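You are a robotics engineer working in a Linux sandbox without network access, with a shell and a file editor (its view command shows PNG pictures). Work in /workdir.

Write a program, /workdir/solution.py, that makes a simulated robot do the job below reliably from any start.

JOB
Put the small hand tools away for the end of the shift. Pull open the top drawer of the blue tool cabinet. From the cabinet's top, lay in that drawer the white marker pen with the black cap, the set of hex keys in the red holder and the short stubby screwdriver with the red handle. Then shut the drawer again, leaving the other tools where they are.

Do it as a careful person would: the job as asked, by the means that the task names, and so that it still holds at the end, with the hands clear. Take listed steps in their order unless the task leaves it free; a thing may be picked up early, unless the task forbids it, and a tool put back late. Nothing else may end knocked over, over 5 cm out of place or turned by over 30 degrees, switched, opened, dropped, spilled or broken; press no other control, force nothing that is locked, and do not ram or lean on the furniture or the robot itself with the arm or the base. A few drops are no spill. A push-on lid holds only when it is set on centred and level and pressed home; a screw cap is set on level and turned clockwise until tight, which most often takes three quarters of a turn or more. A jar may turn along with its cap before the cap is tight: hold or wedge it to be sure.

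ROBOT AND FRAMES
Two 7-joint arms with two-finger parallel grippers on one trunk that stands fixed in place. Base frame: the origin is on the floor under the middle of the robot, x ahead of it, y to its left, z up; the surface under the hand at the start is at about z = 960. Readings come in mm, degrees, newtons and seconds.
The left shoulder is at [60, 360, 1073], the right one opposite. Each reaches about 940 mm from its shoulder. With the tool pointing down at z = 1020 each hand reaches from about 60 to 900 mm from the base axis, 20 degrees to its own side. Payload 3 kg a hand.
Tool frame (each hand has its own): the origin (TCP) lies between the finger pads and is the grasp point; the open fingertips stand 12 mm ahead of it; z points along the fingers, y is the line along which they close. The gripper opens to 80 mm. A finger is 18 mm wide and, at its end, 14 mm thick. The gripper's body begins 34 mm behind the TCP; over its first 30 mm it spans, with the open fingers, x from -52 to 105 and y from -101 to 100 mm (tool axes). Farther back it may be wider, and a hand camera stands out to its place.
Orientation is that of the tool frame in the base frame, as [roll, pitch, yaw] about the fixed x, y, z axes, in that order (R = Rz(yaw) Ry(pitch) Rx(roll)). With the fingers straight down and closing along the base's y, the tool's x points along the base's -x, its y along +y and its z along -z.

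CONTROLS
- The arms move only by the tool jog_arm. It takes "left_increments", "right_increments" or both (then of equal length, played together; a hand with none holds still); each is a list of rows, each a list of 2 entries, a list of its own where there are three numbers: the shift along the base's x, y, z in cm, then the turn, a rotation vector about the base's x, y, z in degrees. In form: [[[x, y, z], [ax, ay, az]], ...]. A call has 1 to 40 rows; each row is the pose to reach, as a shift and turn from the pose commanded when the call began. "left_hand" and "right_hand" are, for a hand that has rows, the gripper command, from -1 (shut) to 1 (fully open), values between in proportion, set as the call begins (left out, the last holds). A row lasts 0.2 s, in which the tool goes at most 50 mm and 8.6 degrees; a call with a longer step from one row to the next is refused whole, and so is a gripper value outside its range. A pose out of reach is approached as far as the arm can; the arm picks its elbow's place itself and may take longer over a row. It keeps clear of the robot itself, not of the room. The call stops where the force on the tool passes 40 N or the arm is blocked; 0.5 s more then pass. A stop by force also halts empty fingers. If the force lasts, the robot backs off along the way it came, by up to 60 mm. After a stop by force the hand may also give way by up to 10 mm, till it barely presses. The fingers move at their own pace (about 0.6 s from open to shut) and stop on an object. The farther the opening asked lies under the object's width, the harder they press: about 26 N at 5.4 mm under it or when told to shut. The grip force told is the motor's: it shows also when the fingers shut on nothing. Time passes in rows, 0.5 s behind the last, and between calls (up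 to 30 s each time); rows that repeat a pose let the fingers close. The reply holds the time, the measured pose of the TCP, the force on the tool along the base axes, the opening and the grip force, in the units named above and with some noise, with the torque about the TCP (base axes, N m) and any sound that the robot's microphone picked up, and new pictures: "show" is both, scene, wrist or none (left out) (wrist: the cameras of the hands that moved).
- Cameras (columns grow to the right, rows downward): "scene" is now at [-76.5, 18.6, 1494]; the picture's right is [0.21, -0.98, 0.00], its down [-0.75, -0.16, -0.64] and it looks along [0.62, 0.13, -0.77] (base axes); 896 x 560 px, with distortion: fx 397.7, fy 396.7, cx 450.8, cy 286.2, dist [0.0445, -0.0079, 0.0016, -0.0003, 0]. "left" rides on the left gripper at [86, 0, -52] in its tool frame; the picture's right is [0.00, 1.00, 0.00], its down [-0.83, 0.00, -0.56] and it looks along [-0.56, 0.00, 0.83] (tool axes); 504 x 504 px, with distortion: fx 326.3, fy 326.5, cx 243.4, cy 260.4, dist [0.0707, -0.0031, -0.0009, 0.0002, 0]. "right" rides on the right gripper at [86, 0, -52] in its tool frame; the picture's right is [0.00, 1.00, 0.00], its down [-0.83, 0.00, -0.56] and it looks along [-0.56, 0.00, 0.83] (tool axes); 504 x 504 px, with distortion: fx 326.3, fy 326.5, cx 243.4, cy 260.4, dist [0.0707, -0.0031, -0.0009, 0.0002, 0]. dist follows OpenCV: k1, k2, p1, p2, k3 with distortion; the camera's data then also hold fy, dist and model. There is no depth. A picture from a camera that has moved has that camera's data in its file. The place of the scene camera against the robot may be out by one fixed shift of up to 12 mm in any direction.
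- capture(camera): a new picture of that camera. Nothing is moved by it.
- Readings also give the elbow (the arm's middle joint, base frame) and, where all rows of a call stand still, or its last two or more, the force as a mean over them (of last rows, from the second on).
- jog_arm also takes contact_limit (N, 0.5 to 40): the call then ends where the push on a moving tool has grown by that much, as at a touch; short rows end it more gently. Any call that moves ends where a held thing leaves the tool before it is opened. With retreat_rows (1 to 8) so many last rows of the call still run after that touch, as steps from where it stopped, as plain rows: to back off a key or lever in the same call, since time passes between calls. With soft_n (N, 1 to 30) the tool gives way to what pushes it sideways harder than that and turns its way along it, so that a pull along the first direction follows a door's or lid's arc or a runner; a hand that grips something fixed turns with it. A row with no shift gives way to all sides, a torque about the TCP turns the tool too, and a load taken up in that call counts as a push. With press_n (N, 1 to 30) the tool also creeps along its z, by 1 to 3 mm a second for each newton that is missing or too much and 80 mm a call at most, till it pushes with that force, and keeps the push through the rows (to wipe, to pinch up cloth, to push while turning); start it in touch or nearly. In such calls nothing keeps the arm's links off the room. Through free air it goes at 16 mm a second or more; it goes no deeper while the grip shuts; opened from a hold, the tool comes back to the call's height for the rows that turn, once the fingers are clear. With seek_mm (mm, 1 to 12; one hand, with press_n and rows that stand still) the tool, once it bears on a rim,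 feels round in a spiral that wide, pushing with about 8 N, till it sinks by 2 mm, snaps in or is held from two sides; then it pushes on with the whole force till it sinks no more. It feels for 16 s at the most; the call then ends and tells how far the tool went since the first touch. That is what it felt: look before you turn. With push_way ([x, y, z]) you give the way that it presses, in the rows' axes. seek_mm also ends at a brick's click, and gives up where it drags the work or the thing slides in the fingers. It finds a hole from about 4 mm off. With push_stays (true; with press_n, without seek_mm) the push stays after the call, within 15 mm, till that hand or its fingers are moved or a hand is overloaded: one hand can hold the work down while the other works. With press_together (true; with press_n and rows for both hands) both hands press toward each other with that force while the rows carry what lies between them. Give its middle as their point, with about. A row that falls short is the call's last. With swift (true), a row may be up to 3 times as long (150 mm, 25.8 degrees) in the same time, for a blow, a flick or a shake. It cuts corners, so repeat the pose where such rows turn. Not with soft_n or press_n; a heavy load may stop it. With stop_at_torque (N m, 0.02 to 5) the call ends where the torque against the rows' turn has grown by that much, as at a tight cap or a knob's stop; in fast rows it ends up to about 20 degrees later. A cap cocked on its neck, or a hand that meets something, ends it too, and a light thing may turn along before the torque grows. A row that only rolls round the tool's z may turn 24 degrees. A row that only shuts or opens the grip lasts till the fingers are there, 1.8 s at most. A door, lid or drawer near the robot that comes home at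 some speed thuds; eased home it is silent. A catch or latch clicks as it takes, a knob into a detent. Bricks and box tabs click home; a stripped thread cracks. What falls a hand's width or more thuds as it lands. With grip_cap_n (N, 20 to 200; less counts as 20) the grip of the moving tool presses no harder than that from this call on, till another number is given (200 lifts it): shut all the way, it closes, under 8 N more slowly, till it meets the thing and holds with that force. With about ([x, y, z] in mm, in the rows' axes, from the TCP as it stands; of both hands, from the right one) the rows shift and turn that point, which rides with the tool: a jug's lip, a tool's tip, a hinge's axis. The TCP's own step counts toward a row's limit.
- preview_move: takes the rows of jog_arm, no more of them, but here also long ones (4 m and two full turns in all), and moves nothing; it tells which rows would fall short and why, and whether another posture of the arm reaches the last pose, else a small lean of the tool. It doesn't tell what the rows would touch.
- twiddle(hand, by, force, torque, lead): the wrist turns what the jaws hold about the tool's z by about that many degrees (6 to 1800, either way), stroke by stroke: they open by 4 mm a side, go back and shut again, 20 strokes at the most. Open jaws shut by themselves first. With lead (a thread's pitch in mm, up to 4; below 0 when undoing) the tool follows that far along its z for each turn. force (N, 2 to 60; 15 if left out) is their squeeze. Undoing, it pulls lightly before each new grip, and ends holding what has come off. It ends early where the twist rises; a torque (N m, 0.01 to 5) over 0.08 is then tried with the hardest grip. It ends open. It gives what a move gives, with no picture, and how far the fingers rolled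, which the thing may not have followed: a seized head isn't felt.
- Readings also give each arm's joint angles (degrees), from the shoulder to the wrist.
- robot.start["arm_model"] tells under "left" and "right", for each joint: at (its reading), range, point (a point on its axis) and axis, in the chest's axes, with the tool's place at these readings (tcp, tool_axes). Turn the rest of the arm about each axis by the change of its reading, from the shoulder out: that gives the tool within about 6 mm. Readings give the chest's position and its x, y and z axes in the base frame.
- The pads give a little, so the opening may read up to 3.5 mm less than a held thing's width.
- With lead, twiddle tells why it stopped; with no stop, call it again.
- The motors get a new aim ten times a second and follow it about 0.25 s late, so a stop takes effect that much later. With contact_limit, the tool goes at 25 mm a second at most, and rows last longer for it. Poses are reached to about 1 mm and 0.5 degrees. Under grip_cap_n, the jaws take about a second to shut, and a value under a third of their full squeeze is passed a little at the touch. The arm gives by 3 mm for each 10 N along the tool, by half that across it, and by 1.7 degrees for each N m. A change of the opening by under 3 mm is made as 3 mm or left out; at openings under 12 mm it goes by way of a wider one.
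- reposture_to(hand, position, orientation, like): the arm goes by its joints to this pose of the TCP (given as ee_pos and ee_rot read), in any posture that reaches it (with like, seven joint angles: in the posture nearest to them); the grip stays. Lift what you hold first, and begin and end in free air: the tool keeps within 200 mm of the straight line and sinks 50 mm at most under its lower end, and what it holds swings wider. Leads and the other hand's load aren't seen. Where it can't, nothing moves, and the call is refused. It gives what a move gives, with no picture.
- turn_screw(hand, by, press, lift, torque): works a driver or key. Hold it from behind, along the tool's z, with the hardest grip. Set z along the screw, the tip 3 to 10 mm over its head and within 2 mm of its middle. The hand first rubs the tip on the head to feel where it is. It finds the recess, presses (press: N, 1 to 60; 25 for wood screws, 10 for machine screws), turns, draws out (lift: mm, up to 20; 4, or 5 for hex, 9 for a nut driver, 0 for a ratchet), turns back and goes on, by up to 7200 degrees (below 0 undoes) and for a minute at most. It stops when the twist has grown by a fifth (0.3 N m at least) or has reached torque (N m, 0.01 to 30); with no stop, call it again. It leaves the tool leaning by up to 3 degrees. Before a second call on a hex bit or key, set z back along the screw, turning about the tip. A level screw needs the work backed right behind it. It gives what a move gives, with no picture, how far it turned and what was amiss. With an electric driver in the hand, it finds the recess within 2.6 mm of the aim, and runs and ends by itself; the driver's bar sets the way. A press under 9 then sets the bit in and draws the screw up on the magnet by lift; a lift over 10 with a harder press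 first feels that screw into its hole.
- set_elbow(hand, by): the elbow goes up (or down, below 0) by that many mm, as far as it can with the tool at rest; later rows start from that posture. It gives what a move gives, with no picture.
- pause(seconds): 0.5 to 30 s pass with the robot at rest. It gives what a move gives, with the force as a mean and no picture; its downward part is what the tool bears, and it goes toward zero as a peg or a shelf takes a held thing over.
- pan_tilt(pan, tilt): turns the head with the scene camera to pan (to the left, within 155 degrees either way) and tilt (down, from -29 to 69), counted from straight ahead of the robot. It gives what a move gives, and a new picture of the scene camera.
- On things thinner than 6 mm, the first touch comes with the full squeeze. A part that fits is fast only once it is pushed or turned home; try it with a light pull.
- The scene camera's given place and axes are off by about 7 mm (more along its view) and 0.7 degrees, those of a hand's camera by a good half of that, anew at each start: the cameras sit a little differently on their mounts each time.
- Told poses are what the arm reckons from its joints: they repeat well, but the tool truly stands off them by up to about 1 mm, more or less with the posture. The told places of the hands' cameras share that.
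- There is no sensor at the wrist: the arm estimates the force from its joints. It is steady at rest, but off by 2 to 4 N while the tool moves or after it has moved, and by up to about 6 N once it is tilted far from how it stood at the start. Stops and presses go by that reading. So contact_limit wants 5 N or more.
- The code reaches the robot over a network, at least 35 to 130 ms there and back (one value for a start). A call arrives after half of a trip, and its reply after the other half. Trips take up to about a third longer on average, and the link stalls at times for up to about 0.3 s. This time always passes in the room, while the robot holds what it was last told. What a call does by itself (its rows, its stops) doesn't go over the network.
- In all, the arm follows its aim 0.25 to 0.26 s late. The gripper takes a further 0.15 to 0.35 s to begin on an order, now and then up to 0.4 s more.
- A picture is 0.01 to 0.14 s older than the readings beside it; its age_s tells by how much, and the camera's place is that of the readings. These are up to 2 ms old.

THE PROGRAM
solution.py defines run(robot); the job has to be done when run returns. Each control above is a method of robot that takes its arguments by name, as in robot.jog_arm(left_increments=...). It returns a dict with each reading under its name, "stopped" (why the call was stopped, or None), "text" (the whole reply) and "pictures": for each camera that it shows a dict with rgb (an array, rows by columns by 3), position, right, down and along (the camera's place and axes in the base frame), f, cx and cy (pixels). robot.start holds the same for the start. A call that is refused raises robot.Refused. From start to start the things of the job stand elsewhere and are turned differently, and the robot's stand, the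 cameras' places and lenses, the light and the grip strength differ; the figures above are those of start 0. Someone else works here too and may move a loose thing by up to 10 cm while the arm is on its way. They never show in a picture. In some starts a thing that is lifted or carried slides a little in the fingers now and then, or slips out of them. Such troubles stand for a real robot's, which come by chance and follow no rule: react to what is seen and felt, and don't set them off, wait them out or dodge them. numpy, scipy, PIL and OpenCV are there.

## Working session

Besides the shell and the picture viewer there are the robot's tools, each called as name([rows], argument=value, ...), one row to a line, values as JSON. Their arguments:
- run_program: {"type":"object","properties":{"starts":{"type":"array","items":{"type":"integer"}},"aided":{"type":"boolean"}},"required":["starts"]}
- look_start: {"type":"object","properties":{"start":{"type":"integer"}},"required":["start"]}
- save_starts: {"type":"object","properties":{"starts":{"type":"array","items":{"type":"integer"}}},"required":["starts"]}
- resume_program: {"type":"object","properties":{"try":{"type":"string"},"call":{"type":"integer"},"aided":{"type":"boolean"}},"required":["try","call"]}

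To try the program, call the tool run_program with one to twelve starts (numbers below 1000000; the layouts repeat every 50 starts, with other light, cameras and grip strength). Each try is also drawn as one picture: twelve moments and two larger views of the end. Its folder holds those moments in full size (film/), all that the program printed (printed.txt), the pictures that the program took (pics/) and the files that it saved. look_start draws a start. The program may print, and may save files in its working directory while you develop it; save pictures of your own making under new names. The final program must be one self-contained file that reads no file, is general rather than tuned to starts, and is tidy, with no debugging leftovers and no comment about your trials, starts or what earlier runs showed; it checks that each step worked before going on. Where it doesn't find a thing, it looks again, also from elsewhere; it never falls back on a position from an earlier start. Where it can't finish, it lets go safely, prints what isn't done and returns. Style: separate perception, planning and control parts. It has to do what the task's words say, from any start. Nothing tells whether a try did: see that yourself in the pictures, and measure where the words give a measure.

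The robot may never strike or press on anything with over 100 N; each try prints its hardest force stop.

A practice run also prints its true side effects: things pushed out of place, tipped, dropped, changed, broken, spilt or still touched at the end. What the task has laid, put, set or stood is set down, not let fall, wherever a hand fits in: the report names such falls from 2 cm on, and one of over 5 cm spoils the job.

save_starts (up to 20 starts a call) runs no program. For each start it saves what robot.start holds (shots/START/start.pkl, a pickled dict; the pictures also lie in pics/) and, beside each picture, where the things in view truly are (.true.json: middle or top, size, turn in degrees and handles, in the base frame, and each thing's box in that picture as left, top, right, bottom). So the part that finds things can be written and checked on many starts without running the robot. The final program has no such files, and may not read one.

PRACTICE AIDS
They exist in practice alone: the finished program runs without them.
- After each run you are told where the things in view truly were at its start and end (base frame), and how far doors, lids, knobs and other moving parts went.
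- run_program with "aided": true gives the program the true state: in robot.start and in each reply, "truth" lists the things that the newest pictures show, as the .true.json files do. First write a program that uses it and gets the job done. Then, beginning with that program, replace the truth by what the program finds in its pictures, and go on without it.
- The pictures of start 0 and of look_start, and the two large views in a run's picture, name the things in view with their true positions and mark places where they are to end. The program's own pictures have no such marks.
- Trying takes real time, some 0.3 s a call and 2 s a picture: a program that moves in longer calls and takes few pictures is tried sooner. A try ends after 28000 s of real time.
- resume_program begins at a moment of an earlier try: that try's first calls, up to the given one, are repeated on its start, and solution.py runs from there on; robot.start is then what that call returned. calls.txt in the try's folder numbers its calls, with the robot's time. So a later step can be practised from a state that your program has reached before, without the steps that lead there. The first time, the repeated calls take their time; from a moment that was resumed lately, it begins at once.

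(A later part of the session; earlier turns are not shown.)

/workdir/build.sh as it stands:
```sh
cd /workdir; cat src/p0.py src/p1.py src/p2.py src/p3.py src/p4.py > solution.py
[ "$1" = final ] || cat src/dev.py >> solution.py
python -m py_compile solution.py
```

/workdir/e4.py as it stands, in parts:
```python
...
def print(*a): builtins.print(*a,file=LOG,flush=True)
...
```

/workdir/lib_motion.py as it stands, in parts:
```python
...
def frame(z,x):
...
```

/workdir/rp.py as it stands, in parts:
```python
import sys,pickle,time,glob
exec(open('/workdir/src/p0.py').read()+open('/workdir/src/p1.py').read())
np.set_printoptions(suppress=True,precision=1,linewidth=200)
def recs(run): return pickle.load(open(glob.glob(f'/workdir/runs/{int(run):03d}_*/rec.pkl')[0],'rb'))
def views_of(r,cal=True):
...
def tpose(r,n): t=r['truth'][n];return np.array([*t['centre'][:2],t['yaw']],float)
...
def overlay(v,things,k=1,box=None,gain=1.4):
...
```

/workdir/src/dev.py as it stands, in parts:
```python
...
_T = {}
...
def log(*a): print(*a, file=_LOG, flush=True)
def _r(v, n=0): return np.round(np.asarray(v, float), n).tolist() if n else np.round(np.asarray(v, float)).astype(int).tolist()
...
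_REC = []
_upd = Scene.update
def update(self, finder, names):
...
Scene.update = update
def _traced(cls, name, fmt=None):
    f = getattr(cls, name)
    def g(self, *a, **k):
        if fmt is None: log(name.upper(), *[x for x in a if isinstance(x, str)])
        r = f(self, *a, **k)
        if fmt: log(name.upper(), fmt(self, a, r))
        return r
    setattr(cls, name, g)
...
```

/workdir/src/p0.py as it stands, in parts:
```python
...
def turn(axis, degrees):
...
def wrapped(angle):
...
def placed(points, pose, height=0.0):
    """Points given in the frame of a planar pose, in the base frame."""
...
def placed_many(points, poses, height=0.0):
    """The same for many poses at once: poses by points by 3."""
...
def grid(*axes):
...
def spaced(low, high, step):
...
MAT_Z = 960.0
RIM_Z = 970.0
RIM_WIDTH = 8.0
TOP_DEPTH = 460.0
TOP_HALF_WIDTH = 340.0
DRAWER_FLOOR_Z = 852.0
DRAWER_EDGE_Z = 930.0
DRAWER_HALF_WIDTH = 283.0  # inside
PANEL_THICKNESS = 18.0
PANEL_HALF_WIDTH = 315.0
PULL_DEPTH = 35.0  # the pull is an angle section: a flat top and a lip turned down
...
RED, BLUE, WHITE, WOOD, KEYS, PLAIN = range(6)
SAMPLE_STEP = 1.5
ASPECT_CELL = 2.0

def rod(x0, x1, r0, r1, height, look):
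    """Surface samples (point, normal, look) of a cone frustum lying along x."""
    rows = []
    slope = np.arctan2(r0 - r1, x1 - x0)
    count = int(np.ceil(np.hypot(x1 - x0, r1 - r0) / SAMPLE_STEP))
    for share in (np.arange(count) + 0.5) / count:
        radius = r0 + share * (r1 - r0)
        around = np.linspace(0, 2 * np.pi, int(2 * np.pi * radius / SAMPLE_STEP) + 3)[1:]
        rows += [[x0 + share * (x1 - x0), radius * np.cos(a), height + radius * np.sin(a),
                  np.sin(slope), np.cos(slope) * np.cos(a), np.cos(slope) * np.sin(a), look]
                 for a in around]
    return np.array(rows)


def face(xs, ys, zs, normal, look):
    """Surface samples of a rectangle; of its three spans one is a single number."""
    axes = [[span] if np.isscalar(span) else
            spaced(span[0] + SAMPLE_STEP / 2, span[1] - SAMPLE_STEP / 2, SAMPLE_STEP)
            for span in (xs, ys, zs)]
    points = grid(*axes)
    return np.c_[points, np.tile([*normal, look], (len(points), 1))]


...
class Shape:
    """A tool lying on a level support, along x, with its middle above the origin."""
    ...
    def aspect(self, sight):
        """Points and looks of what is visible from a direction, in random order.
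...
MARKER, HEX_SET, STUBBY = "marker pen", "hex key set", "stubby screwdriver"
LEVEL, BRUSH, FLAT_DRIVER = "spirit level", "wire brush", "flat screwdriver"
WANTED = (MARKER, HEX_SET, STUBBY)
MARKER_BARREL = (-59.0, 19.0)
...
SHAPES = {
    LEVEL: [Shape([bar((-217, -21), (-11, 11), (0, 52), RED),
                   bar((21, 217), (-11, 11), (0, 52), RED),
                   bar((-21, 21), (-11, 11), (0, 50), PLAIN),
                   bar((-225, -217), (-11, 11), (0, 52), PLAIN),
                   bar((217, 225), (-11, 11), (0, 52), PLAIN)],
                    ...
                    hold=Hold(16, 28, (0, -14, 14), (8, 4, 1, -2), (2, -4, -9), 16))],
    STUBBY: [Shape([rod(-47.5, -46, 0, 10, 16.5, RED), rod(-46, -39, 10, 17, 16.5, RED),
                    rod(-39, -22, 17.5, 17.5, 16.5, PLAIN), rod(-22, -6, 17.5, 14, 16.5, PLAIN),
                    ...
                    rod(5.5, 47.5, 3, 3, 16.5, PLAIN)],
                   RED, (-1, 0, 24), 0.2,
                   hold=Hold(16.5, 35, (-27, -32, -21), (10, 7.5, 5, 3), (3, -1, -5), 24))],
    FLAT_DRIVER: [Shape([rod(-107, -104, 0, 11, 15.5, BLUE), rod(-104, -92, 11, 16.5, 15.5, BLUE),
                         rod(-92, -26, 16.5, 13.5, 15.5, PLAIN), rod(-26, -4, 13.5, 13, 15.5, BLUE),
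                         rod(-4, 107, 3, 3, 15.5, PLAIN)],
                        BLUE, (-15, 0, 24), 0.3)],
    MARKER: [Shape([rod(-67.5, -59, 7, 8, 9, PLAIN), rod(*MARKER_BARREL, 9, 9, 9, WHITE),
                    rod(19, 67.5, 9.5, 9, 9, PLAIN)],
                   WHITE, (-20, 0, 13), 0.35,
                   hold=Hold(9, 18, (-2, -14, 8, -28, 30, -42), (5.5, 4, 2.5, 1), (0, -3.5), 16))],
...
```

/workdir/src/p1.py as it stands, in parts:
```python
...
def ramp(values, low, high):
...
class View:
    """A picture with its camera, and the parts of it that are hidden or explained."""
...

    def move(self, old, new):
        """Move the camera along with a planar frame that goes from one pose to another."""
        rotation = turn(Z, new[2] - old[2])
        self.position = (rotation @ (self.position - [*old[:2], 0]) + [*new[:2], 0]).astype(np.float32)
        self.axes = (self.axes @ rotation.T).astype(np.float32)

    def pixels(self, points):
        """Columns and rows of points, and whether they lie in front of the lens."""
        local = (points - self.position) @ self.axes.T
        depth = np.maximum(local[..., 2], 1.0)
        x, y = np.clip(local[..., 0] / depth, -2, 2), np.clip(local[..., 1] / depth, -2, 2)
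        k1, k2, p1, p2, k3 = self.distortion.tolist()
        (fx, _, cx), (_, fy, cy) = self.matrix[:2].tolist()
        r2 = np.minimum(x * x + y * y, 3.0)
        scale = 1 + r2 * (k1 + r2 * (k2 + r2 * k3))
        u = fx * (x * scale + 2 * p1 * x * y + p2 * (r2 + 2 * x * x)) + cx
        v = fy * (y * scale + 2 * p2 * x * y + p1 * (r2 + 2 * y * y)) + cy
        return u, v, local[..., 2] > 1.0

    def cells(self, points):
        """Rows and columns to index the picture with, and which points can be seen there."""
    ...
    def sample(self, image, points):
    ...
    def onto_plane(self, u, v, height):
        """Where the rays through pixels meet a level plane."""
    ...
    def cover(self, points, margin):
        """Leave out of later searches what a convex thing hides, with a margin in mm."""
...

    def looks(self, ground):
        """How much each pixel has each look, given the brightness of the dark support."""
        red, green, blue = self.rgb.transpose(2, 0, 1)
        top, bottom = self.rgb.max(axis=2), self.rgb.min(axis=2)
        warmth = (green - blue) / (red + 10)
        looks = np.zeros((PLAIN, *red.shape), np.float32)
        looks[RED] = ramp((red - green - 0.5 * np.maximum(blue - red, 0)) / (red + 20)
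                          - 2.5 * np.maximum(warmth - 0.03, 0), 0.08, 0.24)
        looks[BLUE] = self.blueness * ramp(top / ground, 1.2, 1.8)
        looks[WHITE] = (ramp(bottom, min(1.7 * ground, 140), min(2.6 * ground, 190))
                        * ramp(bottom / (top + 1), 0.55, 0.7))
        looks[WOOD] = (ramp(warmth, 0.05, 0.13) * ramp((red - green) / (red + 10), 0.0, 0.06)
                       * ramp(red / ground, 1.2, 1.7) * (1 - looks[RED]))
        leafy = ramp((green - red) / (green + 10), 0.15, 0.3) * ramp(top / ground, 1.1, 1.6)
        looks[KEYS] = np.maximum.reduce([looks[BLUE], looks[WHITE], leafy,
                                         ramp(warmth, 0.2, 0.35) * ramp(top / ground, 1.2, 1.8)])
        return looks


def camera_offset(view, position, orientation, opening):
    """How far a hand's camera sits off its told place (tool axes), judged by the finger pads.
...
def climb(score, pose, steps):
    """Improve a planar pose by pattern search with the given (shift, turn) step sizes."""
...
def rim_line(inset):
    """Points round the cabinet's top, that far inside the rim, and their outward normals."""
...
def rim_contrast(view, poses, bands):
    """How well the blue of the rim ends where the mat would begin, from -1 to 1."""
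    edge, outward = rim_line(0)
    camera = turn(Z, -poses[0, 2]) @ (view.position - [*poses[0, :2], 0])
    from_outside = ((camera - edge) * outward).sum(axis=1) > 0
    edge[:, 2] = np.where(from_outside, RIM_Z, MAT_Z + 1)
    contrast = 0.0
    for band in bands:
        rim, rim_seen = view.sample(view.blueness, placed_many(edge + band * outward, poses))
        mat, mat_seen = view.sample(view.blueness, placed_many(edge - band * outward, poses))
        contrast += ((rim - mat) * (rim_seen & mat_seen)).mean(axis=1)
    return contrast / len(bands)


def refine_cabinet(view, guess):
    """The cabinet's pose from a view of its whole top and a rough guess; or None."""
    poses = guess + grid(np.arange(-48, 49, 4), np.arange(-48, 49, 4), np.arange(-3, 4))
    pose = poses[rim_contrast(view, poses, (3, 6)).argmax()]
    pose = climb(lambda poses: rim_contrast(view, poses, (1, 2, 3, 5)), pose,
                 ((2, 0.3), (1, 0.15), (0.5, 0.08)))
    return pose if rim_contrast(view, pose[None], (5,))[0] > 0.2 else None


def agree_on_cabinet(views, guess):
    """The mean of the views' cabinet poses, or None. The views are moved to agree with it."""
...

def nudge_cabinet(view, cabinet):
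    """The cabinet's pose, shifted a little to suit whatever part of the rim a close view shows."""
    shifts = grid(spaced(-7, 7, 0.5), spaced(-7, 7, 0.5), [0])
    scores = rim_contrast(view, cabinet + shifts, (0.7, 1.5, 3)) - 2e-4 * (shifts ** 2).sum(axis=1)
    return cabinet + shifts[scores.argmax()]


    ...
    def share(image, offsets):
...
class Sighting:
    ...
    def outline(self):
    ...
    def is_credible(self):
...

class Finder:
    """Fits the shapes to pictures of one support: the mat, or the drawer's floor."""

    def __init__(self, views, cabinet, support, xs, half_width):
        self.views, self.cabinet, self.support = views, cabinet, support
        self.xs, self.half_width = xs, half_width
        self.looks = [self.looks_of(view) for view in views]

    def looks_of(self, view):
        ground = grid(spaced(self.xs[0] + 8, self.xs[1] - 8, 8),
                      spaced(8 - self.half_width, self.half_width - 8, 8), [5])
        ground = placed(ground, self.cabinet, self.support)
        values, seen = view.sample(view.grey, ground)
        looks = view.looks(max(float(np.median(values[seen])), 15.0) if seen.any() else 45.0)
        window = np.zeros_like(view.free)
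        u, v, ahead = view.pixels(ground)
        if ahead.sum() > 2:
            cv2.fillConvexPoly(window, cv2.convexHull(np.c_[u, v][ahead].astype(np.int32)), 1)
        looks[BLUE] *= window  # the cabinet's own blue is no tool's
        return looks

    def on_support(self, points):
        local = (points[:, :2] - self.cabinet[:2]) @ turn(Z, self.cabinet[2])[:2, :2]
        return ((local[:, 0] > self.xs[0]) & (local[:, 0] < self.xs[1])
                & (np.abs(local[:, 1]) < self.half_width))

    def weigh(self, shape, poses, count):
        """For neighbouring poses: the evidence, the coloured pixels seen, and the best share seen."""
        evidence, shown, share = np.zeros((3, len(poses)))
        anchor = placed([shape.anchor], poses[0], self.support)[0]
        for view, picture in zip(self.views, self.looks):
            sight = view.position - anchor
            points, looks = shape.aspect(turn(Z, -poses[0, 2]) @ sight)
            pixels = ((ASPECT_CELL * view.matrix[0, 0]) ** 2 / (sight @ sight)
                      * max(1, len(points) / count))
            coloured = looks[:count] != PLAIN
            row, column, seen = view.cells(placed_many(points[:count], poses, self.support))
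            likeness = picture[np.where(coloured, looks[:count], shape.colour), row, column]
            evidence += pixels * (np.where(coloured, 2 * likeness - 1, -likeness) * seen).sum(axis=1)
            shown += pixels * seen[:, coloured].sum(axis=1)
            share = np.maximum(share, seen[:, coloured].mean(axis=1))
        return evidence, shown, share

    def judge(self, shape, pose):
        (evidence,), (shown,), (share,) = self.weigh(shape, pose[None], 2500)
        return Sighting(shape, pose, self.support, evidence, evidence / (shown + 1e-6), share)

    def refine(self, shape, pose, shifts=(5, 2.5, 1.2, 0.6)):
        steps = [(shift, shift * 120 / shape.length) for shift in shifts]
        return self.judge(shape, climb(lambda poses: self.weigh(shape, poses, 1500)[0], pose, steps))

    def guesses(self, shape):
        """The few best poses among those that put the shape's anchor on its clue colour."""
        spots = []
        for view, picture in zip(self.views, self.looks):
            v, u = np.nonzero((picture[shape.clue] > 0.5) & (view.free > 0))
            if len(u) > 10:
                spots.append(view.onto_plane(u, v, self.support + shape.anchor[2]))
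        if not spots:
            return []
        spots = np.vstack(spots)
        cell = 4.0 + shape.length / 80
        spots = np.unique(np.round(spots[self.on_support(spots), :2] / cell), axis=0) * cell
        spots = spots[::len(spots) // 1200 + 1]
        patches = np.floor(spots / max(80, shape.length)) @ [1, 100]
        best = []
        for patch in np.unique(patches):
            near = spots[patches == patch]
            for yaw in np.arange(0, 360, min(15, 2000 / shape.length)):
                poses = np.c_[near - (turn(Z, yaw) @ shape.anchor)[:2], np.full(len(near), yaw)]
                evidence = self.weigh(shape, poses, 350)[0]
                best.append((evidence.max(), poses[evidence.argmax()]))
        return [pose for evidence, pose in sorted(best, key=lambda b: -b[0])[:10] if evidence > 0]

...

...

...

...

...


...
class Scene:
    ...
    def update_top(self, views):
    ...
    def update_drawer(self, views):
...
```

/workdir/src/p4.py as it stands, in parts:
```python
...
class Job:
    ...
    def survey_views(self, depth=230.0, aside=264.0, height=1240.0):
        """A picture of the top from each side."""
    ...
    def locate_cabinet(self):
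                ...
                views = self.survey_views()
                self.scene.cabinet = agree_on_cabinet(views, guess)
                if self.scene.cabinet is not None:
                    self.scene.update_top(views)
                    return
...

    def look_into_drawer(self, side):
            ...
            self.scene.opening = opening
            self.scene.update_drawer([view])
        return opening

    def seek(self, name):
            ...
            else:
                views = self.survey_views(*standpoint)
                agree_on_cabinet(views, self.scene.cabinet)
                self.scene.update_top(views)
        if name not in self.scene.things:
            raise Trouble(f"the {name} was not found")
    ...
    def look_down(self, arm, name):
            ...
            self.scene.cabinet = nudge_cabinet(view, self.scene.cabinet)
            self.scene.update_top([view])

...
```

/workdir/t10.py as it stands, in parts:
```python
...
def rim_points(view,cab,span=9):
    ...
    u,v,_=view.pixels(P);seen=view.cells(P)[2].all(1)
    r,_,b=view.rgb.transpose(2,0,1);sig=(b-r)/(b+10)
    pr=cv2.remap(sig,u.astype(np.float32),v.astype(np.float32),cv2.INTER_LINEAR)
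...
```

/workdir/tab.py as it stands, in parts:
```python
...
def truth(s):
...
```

```bash
cd /workdir; sed -i 's|sig=(b-r)/(b+10)|lin=(view.rgb/255)**float(sys.argv[1]);sig=lin[...,2]-lin[...,0];sig=sig/np.percentile(sig,97)|' t10.py; python t10.py 1 | head -5; python t10.py 2.2 | sed -n '1,5p;15,30p'
```

```text
('front', 970.0) 30 0.65 0.5 1.31
('back', 960.0) 68 -3.87 -4.125 3.24
('right', 960.0) 26 -0.31 0.0 0.92
('left', 960.0) 35 3.69 3.5 1.48
('right', 970.0) 9 -0.67 -0.5 1.18
('front', 970.0) 30 1.2 1.0 1.29
('back', 960.0) 54 7.53 8.0 2.81
('right', 960.0) 26 1.07 1.0 0.84
('left', 960.0) 35 4.55 4.5 1.48
('right', 970.0) 9 -0.11 0.0 1.05
1 front 960.0 [None, None, -9.25, -4.0, 8.5, 8.5] 0.52
1 back 960.0 [-1.0, None, 0.25, 1.0, 2.0, 2.5] 0.24
1 right 960.0 [None, None, None, None, None, None] nan
1 left 970.0 [1.0, 1.0, 0.5, 0.0, 0.0, -0.5] 0.78
1 front 960.0 [4.5, 4.5, 4.5, None, None, 2.5] 0.59
1 back 960.0 [None, 5.5, 4.0, None, None, 1.5] 0.42
1 right 970.0 [3.0, 2.5, 2.5, 2.5, 2.0, 2.0] 0.69
1 left 960.0 [0.25, 1.5, 2.0, 2.5, 4.0, 5.0] 0.41
numpy/_core/fromnumeric.py:3860: RuntimeWarning: Mean of empty slice.
  return _methods._mean(a, axis=axis, dtype=dtype,
numpy/_core/_methods.py:144: RuntimeWarning: invalid value encountered in scalar divide
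  ret = ret.dtype.type(ret / rcount)
```

```bash
cd /workdir; python - <<'E'
s=open('src/p1.py').read()
a=s.index('    def move(self, old, new):');b=s.index('    def pixels(self, points):')
s=s[:a]+s[b:]
s=s.replace('''    edge, outward = rim_line(0)
''','''    edge, outward = rim_line(1.2)  # blur lets the blue reach a little over the mat
''').replace("np.where(from_outside, RIM_Z, MAT_Z + 1)","np.where(from_outside, RIM_Z, MAT_Z - 2)")
a=s.index('def refine_cabinet');b=s.index('def nudge_cabinet')
s=s[:a]+'''def refine_cabinet(views, guess):
    """The cabinet's pose from views of its whole top and a rough guess; or None."""
    poses = guess + grid(np.arange(-48, 49, 4), np.arange(-48, 49, 4), np.arange(-3, 4))
    fits = []
    for view in views:
        pose = climb(lambda near: rim_contrast(view, near, (1, 2.5, 4, 5.5, 7)),
                     poses[rim_contrast(view, poses, (3, 6)).argmax()], ((2, 0.3), (1, 0.15), (0.5, 0.08)))
        if rim_contrast(view, pose[None], (5,))[0] > 0.2:
            fits.append(pose)
    return np.mean(fits, axis=0) if fits else None


'''+s[b:]
a=s.index('class Finder:')
s=s[:a]+'''class Finder:
    """Fits the shapes to one picture of one support: the mat, or the drawer's floor."""

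    def __init__(self, view, cabinet, support, xs, half_width):
        self.view, self.cabinet, self.support = view, cabinet, support
        self.xs, self.half_width = xs, half_width
        ground = grid(spaced(xs[0] + 8, xs[1] - 8, 8), spaced(8 - half_width, half_width - 8, 8), [5])
        ground = placed(ground, cabinet, support)
        values, seen = view.sample(view.grey, ground)
        self.looks = view.looks(max(float(np.median(values[seen])), 15.0) if seen.any() else 45.0)
        window = np.zeros_like(view.free)
        u, v, ahead = view.pixels(ground)
        if ahead.sum() > 2:
            cv2.fillConvexPoly(window, cv2.convexHull(np.c_[u, v][ahead].astype(np.int32)), 1)
        self.looks[BLUE] *= window  # the cabinet's own blue is no tool's

    def on_support(self, points):
        local = (points[:, :2] - self.cabinet[:2]) @ turn(Z, self.cabinet[2])[:2, :2]
        return ((local[:, 0] > self.xs[0]) & (local[:, 0] < self.xs[1])
                & (np.abs(local[:, 1]) < self.half_width))

    def weigh(self, shape, poses, count):
        """For neighbouring poses: the evidence, the coloured pixels seen, and their share."""
        sight = self.view.position - placed([shape.anchor], poses[0], self.support)[0]
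        points, looks = shape.aspect(turn(Z, -poses[0, 2]) @ sight)
        pixels = ((ASPECT_CELL * self.view.matrix[0, 0]) ** 2 / (sight @ sight)
                  * max(1, len(points) / count))
        coloured = looks[:count] != PLAIN
        row, column, seen = self.view.cells(placed_many(points[:count], poses, self.support))
        likeness = self.looks[np.where(coloured, looks[:count], shape.colour), row, column]
        votes = np.where(coloured, 2 * likeness - 1, -likeness)
        return (pixels * (votes * seen).sum(axis=1), pixels * seen[:, coloured].sum(axis=1),
                seen[:, coloured].mean(axis=1))

    def judge(self, shape, pose):
        (evidence,), (shown,), (share,) = self.weigh(shape, pose[None], 2500)
        return Sighting(shape, pose, self.support, evidence, evidence / (shown + 1e-6), share)

    def refine(self, shape, pose, shifts=(5, 2.5, 1.2, 0.6)):
        steps = [(shift, shift * 120 / shape.length) for shift in shifts]
        return self.judge(shape, climb(lambda poses: self.weigh(shape, poses, 1500)[0], pose, steps))

    def guesses(self, shape):
        """The few best poses among those that put the shape's anchor on its clue colour."""
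        v, u = np.nonzero((self.looks[shape.clue] > 0.5) & (self.view.free > 0))
        if len(u) < 10:
            return []
        spots = self.view.onto_plane(u, v, self.support + shape.anchor[2])
        cell = 4.0 + shape.length / 80
        spots = np.unique(np.round(spots[self.on_support(spots), :2] / cell), axis=0) * cell
        spots = spots[::len(spots) // 1200 + 1]
        patches = np.floor(spots / max(80, shape.length)) @ [1, 100]
        best = []
        for patch in np.unique(patches):
            near = spots[patches == patch]
            for yaw in np.arange(0, 360, min(15, 2000 / shape.length)):
                poses = np.c_[near - (turn(Z, yaw) @ shape.anchor)[:2], np.full(len(near), yaw)]
                evidence = self.weigh(shape, poses, 350)[0]
                best.append((evidence.max(), poses[evidence.argmax()]))
        return [pose for evidence, pose in sorted(best, key=lambda b: -b[0])[:8] if evidence > 0]

    def search(self, name):
        """The best fit of a thing anywhere on the support, or None."""
        for shape in SHAPES[name]:
            fits = [self.refine(shape, pose) for pose in self.guesses(shape)]
            fits = [fit for fit in fits if fit.is_credible()
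                    and self.on_support(placed([shape.anchor], fit.pose))[0]]
            if fits:
                return self.cap_forward(max(fits, key=lambda fit: fit.evidence))
        return None

    def follow(self, name, known):
        """Where a thing is now, given where it was: there still, elsewhere, or None."""
        there = self.refine(known.shape, known.pose, (1.2, 0.6))
        if there.seen > 0.1 and there.match > max(0.75 * known.match, known.shape.least_match):
            return self.cap_forward(there) if there.seen > 0.8 else replace(known, seen=there.seen)
        in_view = self.judge(known.shape, known.pose).seen
        found = self.search(name)
        if found and (in_view > 0.5 or found.seen > 0.7 and found.match > 1.3 * found.shape.least_match):
            return found
        return None if in_view > 0.5 else replace(known, seen=0.0)

    def cap_forward(self, thing):
        """A marker turned, if need be, so that its cap is at the model's cap end.

        The black cap hardly differs from the support, but it is shaded and glossy across its
        width, and the support beyond the other end is even.
        """
        if thing.shape.colour != WHITE:
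            return thing
        middle = np.mean(MARKER_BARREL)
        unevenness = []
        for way in (1, -1):
            patch = grid(middle + way * np.arange(54, 84, 2), np.arange(-14, 15), [9])
            values, seen = self.view.sample(self.view.grey, placed(patch, thing.pose, self.support))
            shades = np.log(values + 5).reshape(-1, 29)[seen.reshape(-1, 29).all(axis=1)]
            if len(shades) < 4:
                return thing
            profile = np.median(shades, axis=0)
            unevenness.append(np.abs(profile - np.linspace(profile[0], profile[-1], 29))[4:-4].mean())
        if unevenness[0] >= unevenness[1]:
            return thing
        x, y, _ = placed([[2 * middle, 0, 0]], thing.pose)[0]
        return replace(thing, pose=np.array([x, y, thing.pose[2] + 180]))


@dataclass
class Scene:
    """What is known: the cabinet's pose, how far the drawer is out, and the things by name."""
    cabinet: np.ndarray
    opening: float = 0.0
    things: dict = field(default_factory=dict)

    def point(self, x, y, z):
        """A point given in the cabinet's frame."""
        return placed([[x, y, z]], self.cabinet)[0]

    def top_finder(self, view):
        return Finder(view, self.cabinet, MAT_Z, (RIM_WIDTH, TOP_DEPTH - RIM_WIDTH),
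                      TOP_HALF_WIDTH - RIM_WIDTH)

    def drawer_finder(self, view):
        view.cover(placed(grid(spaced(0, TOP_DEPTH, 20), spaced(-TOP_HALF_WIDTH, TOP_HALF_WIDTH, 20),
                               (DRAWER_EDGE_Z, RIM_Z)), self.cabinet), 2)
        view.cover(placed(grid(np.array([-PULL_DEPTH, PANEL_THICKNESS]) - self.opening,
                               spaced(-PANEL_HALF_WIDTH, PANEL_HALF_WIDTH, 20), [DRAWER_EDGE_Z]),
                          self.cabinet), 2)
        return Finder(view, self.cabinet, DRAWER_FLOOR_Z, (PANEL_THICKNESS - self.opening, 80.0),
                      DRAWER_HALF_WIDTH)

    def survey(self, views):
        """Find the things on the top afresh, each where the views together speak for it most."""
        finders = [self.top_finder(view) for view in views]
        for name in SHAPES:
            if name in self.things and self.things[name].in_drawer:
                continue
            options = [(found, [finder.refine(found.shape, found.pose, (2.5, 1.2)) for finder in finders])
                       for found in filter(None, (finder.search(name) for finder in finders))]
            if options:
                self.things[name], fits = max(options, key=lambda option: option[0].evidence + sum(
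                    fit.evidence for fit in option[1]))
                for view, fit in zip(views, fits):
                    view.cover((fit if fit.is_credible() else self.things[name]).outline(), 3)
            elif name in WANTED:
                self.things.pop(name, None)

    def update(self, finder):
        """Bring what is known of one support up to date with a view of a part of it."""
        for name in SHAPES:
            known = self.things.get(name)
            if known is None and (name in WANTED or finder.support == MAT_Z):
                found = finder.search(name)
            elif known is not None and known.support == finder.support:
                found = finder.follow(name, self.things.pop(name))
            else:
                continue
            if found:
                self.things[name] = found
                finder.view.cover(found.outline(), 3)


'''
open('src/p1.py','w').write(s)
s=open('src/p4.py').read()
s=s.replace("agree_on_cabinet(views, guess)","refine_cabinet(views, guess)").replace('''                views = self.survey_views(*standpoint)
                agree_on_cabinet(views, self.scene.cabinet)
                self.scene.update_top(views)
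''','''                self.scene.survey(self.survey_views(*standpoint))
''').replace("self.scene.update_top(views)","self.scene.survey(views)").replace("self.scene.update_drawer([view])","self.scene.update(self.scene.drawer_finder(view))").replace("self.scene.update_top([view])","self.scene.update(self.scene.top_finder(view))")
open('src/p4.py','w').write(s)
s=open('src/dev.py').read()
a=s.index('_upd = Scene.update');b=s.index('def _traced')
s=s[:a]+'''def _seeing(kind):
    f0 = getattr(Scene, kind)
    def g(self, arg):
        views, support = (arg, MAT_Z) if kind == 'survey' else ([arg.view], arg.support)
        before = {n: (SHAPES[n].index(t.shape), t.pose.copy(), t.support, t.match) for n, t in self.things.items()}
        t0 = _time.time(); f0(self, arg); o = []
        for n in SHAPES:
            f = self.things.get(n)
            if f is None: o.append(n[:4] + ':-'); continue
            if f.support != support or f.seen < 0.05: continue
            if n in _T:
                e = f.pose - [*_T[n]['centre'][:2], _T[n]['yaw']]; e[2] = wrapped(e[2]); o.append(f"{n[:4]} e{_r(e)} m{f.match:.2f} s{f.seen:.1f}")
            else: o.append(f"{n[:4]} {_r(f.pose)} m{f.match:.2f} s{f.seen:.1f}")
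        log('SEE%d' % len(_REC), kind, 'top' if support == MAT_Z else 'drawer %.0f' % self.opening, ' | '.join(o), '%.1fs' % (_time.time() - t0), 'cab', _r(self.cabinet, 1))
        _REC.append(dict(kind=kind, views=[v.meta for v in views], cabinet=self.cabinet, opening=self.opening, support=support, before=before, truth=dict(_T)))
        _pickle.dump(_REC, open('rec.pkl', 'wb'))
    setattr(Scene, kind, g)
_seeing('survey'); _seeing('update')
'''+s[b:]
open('src/dev.py','w').write(s)
E
sh build.sh
```

```text
(no output)
```

run_program(starts=[0], aided=true)

```text
start 0: the program ran to its end; ended at 57 s after 20 calls; force stops 0; side effects: none; picture: runs/013_start0/film.png
truly, at the start (base frame, mm): top tool cabinet drawer middle [571.0, 0.0, 872.0], slid to 0.0 (shut 0.0, open 375.0); marker pen middle [495.0, -148.0, 969.0], turned 73.0 degrees; hex key set middle [769.0, -87.0, 974.0], turned -72.0 degrees; stubby screwdriver middle [635.0, -200.0, 976.0], turned -95.0 degrees; wire brush middle [488.0, 76.0, 980.0], turned -83.0 degrees; spirit level middle [646.0, 99.0, 986.0], turned -83.0 degrees; hex key middle [509.0, 298.0, 962.0], turned 7.0 degrees; flat screwdriver middle [755.0, 143.0, 975.0], turned -95.0 degrees; second tool cabinet drawer middle [571.0, 0.0, 779.0], slid to 0.0 (shut 0.0, open 375.0)
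truly, at the end (base frame, mm): top tool cabinet drawer middle [325.0, 0.0, 872.0], slid to 246.3 (shut 0.0, open 375.0); marker pen middle [495.0, -148.0, 969.0], turned 73.0 degrees; top tool cabinet drawer inside top [415.0, 0.0, 852.0], turned -90.0 degrees; hex key set middle [769.0, -87.0, 974.0], turned -72.0 degrees; stubby screwdriver middle [635.0, -200.0, 976.0], turned -95.0 degrees; wire brush middle [488.0, 76.0, 980.0], turned -83.0 degrees; hex key middle [509.0, 298.0, 962.0], turned 7.0 degrees
truly, parts that move: top tool cabinet drawer slides from 0 (shut) to 375 (open) mm: 0 at the start, 0 to 246.3 on the way, 246.3 at the end; second tool cabinet drawer slides from 0 (shut) to 375 (open) mm: 0 at the start, 0 to 0 on the way, 0 at the end; third tool cabinet drawer slides from 0 (shut) to 375 (open) mm: 0 at the start, 0 to 0 on the way, 0 at the end; fourth tool cabinet drawer slides from 0 (shut) to 375 (open) mm: 0 at the start, 0 to 0 on the way, 0 at the end
Not done: no hand can get at the marker pen.
```

```bash
cd /workdir; cut -c1-230 $(ls -d runs/* | tail -1)/log.txt | sed 1,14d
```

```text
  #12 t37.3 r n4 [408.2, 125.5, 916.3] [90, 0, 106] F[-2, -1, -4] w23.9 q[47, 27, 22, 133, -130, 84, -113]   
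  #13 t39.4 r n8 [391.2, 125.3, 916.2] [90, 0, 106] F[3, 3, -3] w23.9 q[48, 26, 22, 134, -128, 85, -112]   
  #14 t43.6 r n18 [161.8, 125.6, 916.2] [90, 0, 106] F[2, 2, -3] w23.9 q[66, 29, 37, 137, -102, 104, -112]   
  #15 t45.8 r n4 [161.8, 125.6, 916.2] [90, 0, 106] F[-1, -2, -3] w55.9 q[66, 29, 37, 137, -102, 104, -112]   
  #16 t47.5 r n6 [134.8, 125.1, 916.4] [90, 0, 106] F[-2, 0, -3] w55.9 q[69, 30, 38, 136, -99, 106, -112]   
  #17 t49.9 r n9 [134.3, 124.5, 1140.3] [90, 0, 106] F[-2, -1, -4] w55.9 q[62, -10, 42, 140, -86, 84, -138]   
  #18 t55.4 r n0 [236.9, 124.7, 1150.2] [180, 0, -180] F[0, -2, 0] w55.9 q[47, -9, 22, 116, 4, 72, 67]   
  #19 t57.4 r n7 [236.7, -2.4, 1169.8] [180, 0, -180] F[0, 0, 0] w79.9 q[49, -30, 12, 133, 6, 76, 58]   
  #20 capture right
SEE1 update drawer 243 mark e[-255, 381, 18] m0.53 s1.0 0.2s cab [438.5, -2.2, 0.0]
PUT_AWAY marker pen
PLAN NONE
```

```bash
cd /workdir; grep SEE0 runs/013_start0/log.txt; cat > t9.py <<'E'
exec(open('rp.py').read())
R=recs(13);r=R[0];v=views_of(r)[1];sc=Scene(r['cabinet']);F=sc.top_finder(v)
t=F.refine(SHAPES[MARKER][0],tpose(r,MARKER));print(t.match,t.seen,t.pose-tpose(r,MARKER))
print([ (g-tpose(r,MARKER)).round() for g in F.guesses(SHAPES[MARKER][0])])
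a=overlay(v,[t],4,(340,170,466,296));L=cv2.resize((F.looks[WHITE][170:296,340:466]*255).astype(np.uint8),None,fx=4,fy=4)
print(v.grey[230,385:425].round().astype(int))
r=R[1];v=views_of(r)[0];sc=Scene(r['cabinet'],r['opening']);F=sc.drawer_finder(v);t=F.search(MARKER)
b=overlay(v,[t]);b[v.free==0]//=2
cv2.imwrite('v/b.png',np.hstack([a,np.dstack([L]*3),b]))
E
python t9.py | cut -c1-500
```

```text
SEE0 survey top spir e[-3, 3, 180] m0.93 s1.0 | wire e[0, 3, -180] m0.41 s0.8 | hex  e[0, -4, -180] m0.51 s1.0 | stub e[4, 39, -179] m0.58 s1.0 | flat e[-3, 2, -1] m0.72 s1.0 | mark:- 6.1s cab [438.5, -2.2, 0.0]
0.12293459932910054 1.0 [-3.1 -1.7 -0.5]
[array([-18., -41., 182.]), array([-2., -3.,  2.]), array([  3.,  -5., -13.]), array([-64., 132., 137.]), array([-13.,  -2.,  17.])]
[ 42  39  36  32  28  23  18  15  23  45  66  76  84  90  99 110 122 133 143 151 154 148 143 152 157 161 186 202 190 144  90  62  56  56  56  56  55  55  53  52]
```

View /workdir/v/b.png

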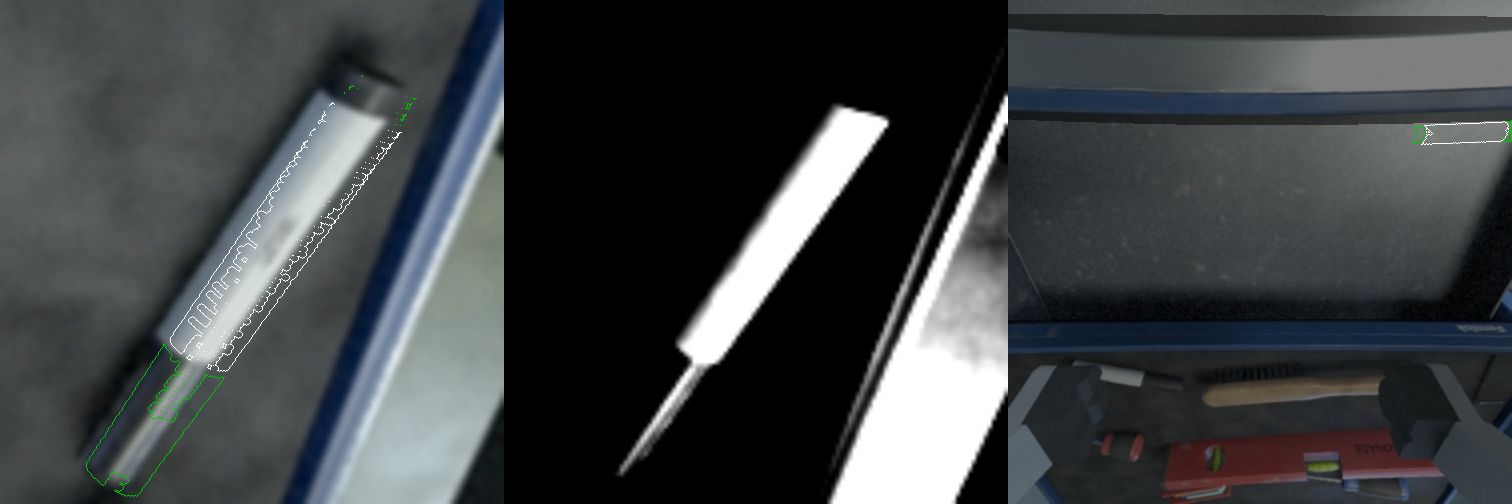

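```bash
cd /workdir; cat > t11.py <<'E'
exec(open('rp.py').read())
import json
from tab import truth
T=truth(5);out=[]
fs=sorted(glob.glob('runs/008_start5/pics/*_right.png'))
def load(f):
    p=json.load(open(f[:-3]+'json'));p['rgb']=cv2.imread(f)[...,::-1].copy();return p
d=pickle.load(open('shots/5/start.pkl','rb'));R0=Rotation.from_euler('xyz',d['right_ee_rot'],degrees=True).as_matrix();v0=View(d['pictures']['right'])
off=camera_offset(v0,np.array(d['right_ee_pos']),R0,80);camR=v0.axes@R0
for f in fs:
    p=load(f);v=View(p);R=v.axes.T@camR;v=View(p,R@off)
    for n in(STUBBY,):
        tp=np.array([*T[n]['centre'][:2],T[n]['yaw']],float);c=placed([[-12,0,16]],tp,MAT_Z);u,w,a=v.pixels(c);dist=np.linalg.norm(c-v.position)
        if a[0] and 60<u[0]<440 and 60<w[0]<440 and dist<330:
            h=int(62*326/dist);box=(int(max(0,u[0]-h)),int(max(0,w[0]-h)),int(min(504,u[0]+h)),int(min(504,w[0]+h)))
            im=overlay(v,[],3,box);S=SHAPES[n][0].samples
            sight=turn(Z,-tp[2])@(v.position-c[0]);pts,lk=SHAPES[n][0].aspect(sight)
            uu,ww,_=v.pixels(placed(pts[lk==RED],tp,MAT_Z))
            for x,y in zip(uu,ww):cv2.circle(im,(int((x-box[0]+.5)*3),int((y-box[1]+.5)*3)),1,(0,255,255),-1)
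            out.append(cv2.resize(im,(400,400),interpolation=cv2.INTER_AREA));print(f,dist,(sight/np.linalg.norm(sight)*10).round())
out+=[np.zeros((400,400,3),np.uint8)]*(-len(out)%3)
cv2.imwrite('v/b.png',np.vstack([np.hstack(out[i:i+3]) for i in range(0,len(out),3)]))
E
python t11.py
```

```text
runs/008_start5/pics/012_right.png 259.10502692769325 [ 1. -9.  5.]
runs/008_start5/pics/015_right.png 155.60516032039516 [ 2. -6.  8.]
runs/008_start5/pics/017_right.png 161.85562514407334 [ 6. -1.  8.]
runs/008_start5/pics/018_right.png 128.98885927191586 [-2. -1. 10.]
runs/008_start5/pics/020_right.png 147.03354753669598 [4. 4. 8.]
runs/008_start5/pics/022_right.png 188.77906703579555 [-2.  5.  9.]
```

View /workdir/v/b.png

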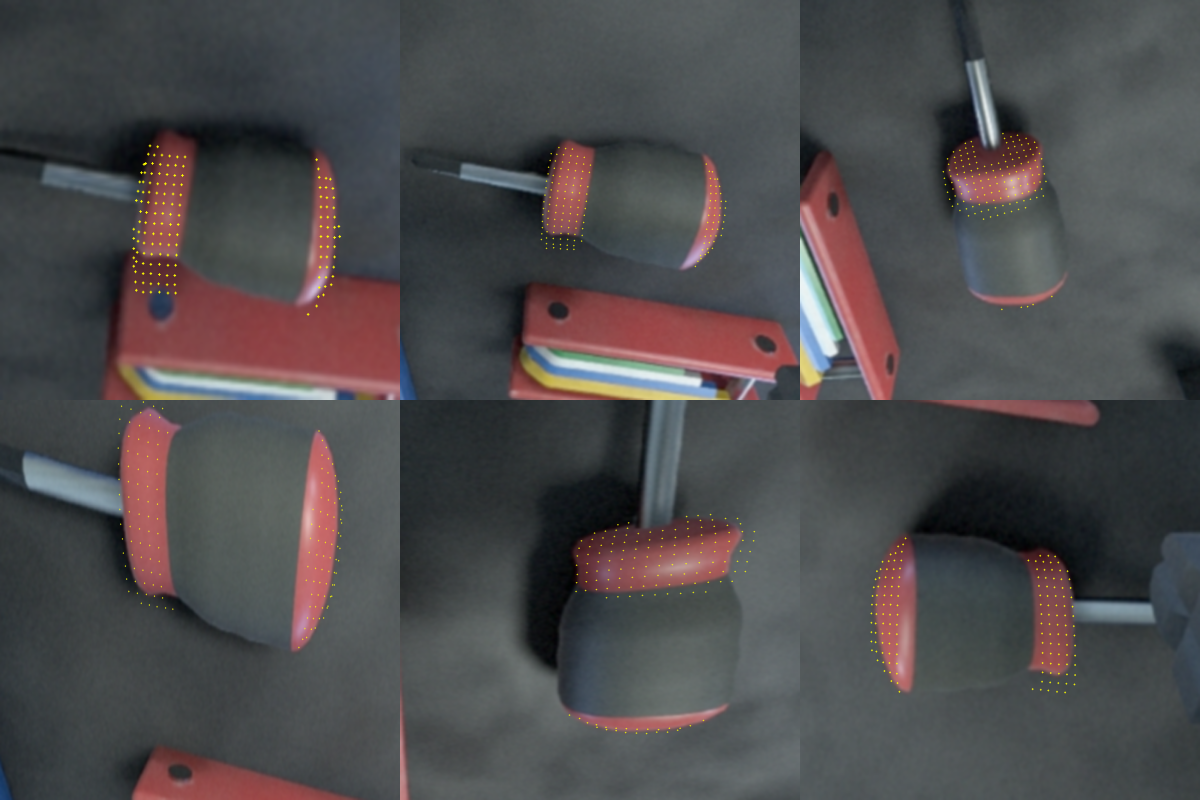

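```bash
cd /workdir; python - <<'E'
s=open('src/p0.py').read()
a=s.index("    STUBBY: [Shape(");b=s.index("                   RED, (-1, 0, 24)")
s=s[:a]+'''    STUBBY: [Shape([turned(16.5, RED, (-47, 0), (-45.5, 9), (-42.5, 14), (-39.5, 16.3)),
                    turned(16.5, PLAIN, (-39.5, 16.5), (-30, 17.5), (-16, 17), (-5, 12.2)),
                    turned(16.5, RED, (-5, 12.2), (3, 13.3), (4.6, 11), (5, 3)),
                    turned(16.5, WHITE, (5, 2.6), (29, 2.6)), turned(16.5, PLAIN, (29, 3), (47.5, 3))],
'''+s[b:]
a=s.index("    FLAT_DRIVER: [Shape(");b=s.index("                        BLUE, (-15")
s=s[:a]+'''    FLAT_DRIVER: [Shape([turned(15.5, BLUE, (-107, 0), (-104, 11), (-92, 16.5)),
                         turned(15.5, PLAIN, (-92, 16.5), (-26, 13.5)),
                         turned(15.5, BLUE, (-26, 13.5), (-4, 13)), turned(15.5, PLAIN, (-4, 3), (107, 3))],
'''+s[b:]
a=s.index("    MARKER: [Shape(");b=s.index("                   WHITE, (-20")
s=s[:a]+'''    MARKER: [Shape([turned(9, PLAIN, (-67.5, 7), (MARKER_BARREL[0], 8)),
                    turned(9, WHITE, (MARKER_BARREL[0], 9), (MARKER_BARREL[1], 9)),
                    turned(9, PLAIN, (MARKER_BARREL[1], 9.5), (67.5, 9))],
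'''+s[b:]
a=s.index("def rod(");b=s.index("def face(")
s=s[:a]+'''def turned(height, look, *profile):
    """Surface samples (point, normal, look) of a round body along x, from (x, radius) pairs."""
    rows = []
    for (x0, r0), (x1, r1) in zip(profile, profile[1:]):
        slope = np.arctan2(r0 - r1, x1 - x0)
        count = int(np.ceil(np.hypot(x1 - x0, r1 - r0) / SAMPLE_STEP))
        for share in (np.arange(count) + 0.5) / count:
            radius = r0 + share * (r1 - r0)
            around = np.linspace(0, 2 * np.pi, int(2 * np.pi * radius / SAMPLE_STEP) + 3)[1:]
            rows += [[x0 + share * (x1 - x0), radius * np.cos(a), height + radius * np.sin(a),
                      np.sin(slope), np.cos(slope) * np.cos(a), np.cos(slope) * np.sin(a), look]
                     for a in around]
    return np.array(rows)


'''+s[b:]
open('src/p0.py','w').write(s)
s=open('src/p1.py').read()
s=s.replace('''    def looks(self, ground):
        """How much each pixel has each look, given the brightness of the dark support."""''','''    def looks(self, support, ground):
        """How much each pixel has each look, given the dark support's height and brightness."""''')
s=s.replace('''        looks[WHITE] = (ramp(bottom, min(1.7 * ground, 140), min(2.6 * ground, 190))
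                        * ramp(bottom / (top + 1), 0.55, 0.7))
''','''        span = int(30 * self.matrix[0, 0] / max(self.position[2] - support, 60)) | 1
        around = cv2.morphologyEx(cv2.blur(bottom, (3, 3)), cv2.MORPH_OPEN, np.ones((span, span), np.uint8))
        lift = bottom / (np.clip(around, 0.6 * ground, 2.5 * ground) + 3)
        looks[WHITE] = ((0.8 * ramp(lift, 1.15, 1.5) + 0.2 * ramp(lift, 1.7, 2.3))
                        * ramp(bottom / (top + 1), 0.5, 0.65))
''')
s=s.replace("view.looks(max(","view.looks(support, max(")
open('src/p1.py','w').write(s)
E
cat > t12.py <<'E'
exec(open('t11.py').read().split("for f in fs:")[0])
def cmp(v,cab,T,tag):
    F=Scene(cab).top_finder(v);o=[tag]
    for n,mid in((STUBBY,-21),(HEX_SET,0),(MARKER,-20)):
        tp=np.array([*T[n]['centre'][:2],T[n]['yaw']],float);S=SHAPES[n][0]
        a=F.refine(S,tp)
        if a.seen<.8:continue
        b=F.refine(S,np.array([*placed([[2*mid,0,0]],tp)[0,:2],tp[2]+180]))
        o.append(f"{n[:4]} {a.match:.2f}/{int(a.evidence)} flip {b.match:.2f}/{int(b.evidence)} e{((a.pose-tp)@turn(Z,tp[2]))}")
    print(*o)
c=T['top tool cabinet drawer']['centre']
for f in fs:
    p=load(f);v=View(p);R=v.axes.T@camR;cmp(View(p,R@off),np.array([c[0]-130,c[1],0.]),T,f[-13:-10])
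r=recs(13)[0]
for v in views_of(r):cmp(v,r['cabinet'],r['truth'],'sv')
r=recs(13)[1];v=views_of(r)[0];print(Scene(r['cabinet'],r['opening']).drawer_finder(v).search(MARKER))
E
python t12.py | cut -c1-250
```

```text
000 stub 0.50/258 flip 0.48/290 e[ 1.2 -5.1 -6.4] hex  0.79/1922 flip 0.76/1543 e[-1.9  4.4  0.7] mark 0.52/783 flip 0.63/941 e[-1.9  2.5  0. ]
012 stub -0.19/-220 flip -0.15/-191 e[  1.   -6.9 -11. ] hex  0.64/2258 flip 0.64/1940 e[-3.  11.7 -5.1] mark 0.51/3874 flip 0.64/4827 e[ 0.1  1.2 -2.3]
014 mark 0.58/4272 flip 0.68/4960 e[-1.3  1.9 -0.5]
015 stub 0.45/1442 flip 0.30/980 e[-0.2 -3.6 -9.6] hex  0.84/8597 flip 0.64/5788 e[-1.2  4.4  0. ]
017 stub 0.75/2206 flip 0.31/989 e[ 1.8 -1.5 -0.3] hex  0.87/7354 flip 0.62/4333 e[-3.1  2.5  0. ]
018 stub 0.53/2753 flip 0.11/589 e[ 0.6 -0.   0. ] hex  0.82/17656 flip 0.70/13990 e[0.  1.2 0. ]
020 stub 0.64/2296 flip 0.34/1226 e[0.5 0.6 2.4] hex  0.88/12659 flip 0.58/7607 e[-1.9  0.6  0.7]
022 stub 0.41/948 flip -0.06/-122 e[1.1 2.5 5.4] hex  0.89/11175 flip 0.73/9132 e[ 3.7 -1.2  0. ]
sv stub 0.43/106 flip -0.14/-24 e[-5.1 -3.8  4.7] hex  0.70/528 flip 0.55/322 e[-5.5 -3.7  0.7]
sv stub 0.66/403 flip 0.43/305 e[ 3.1  1.2 -0.9] hex  0.64/1335 flip 0.60/1330 e[ 7.5 -1.3  0. ] mark 0.52/514 flip 0.72/650 e[-3.1  1.1 -0.5]
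None
```

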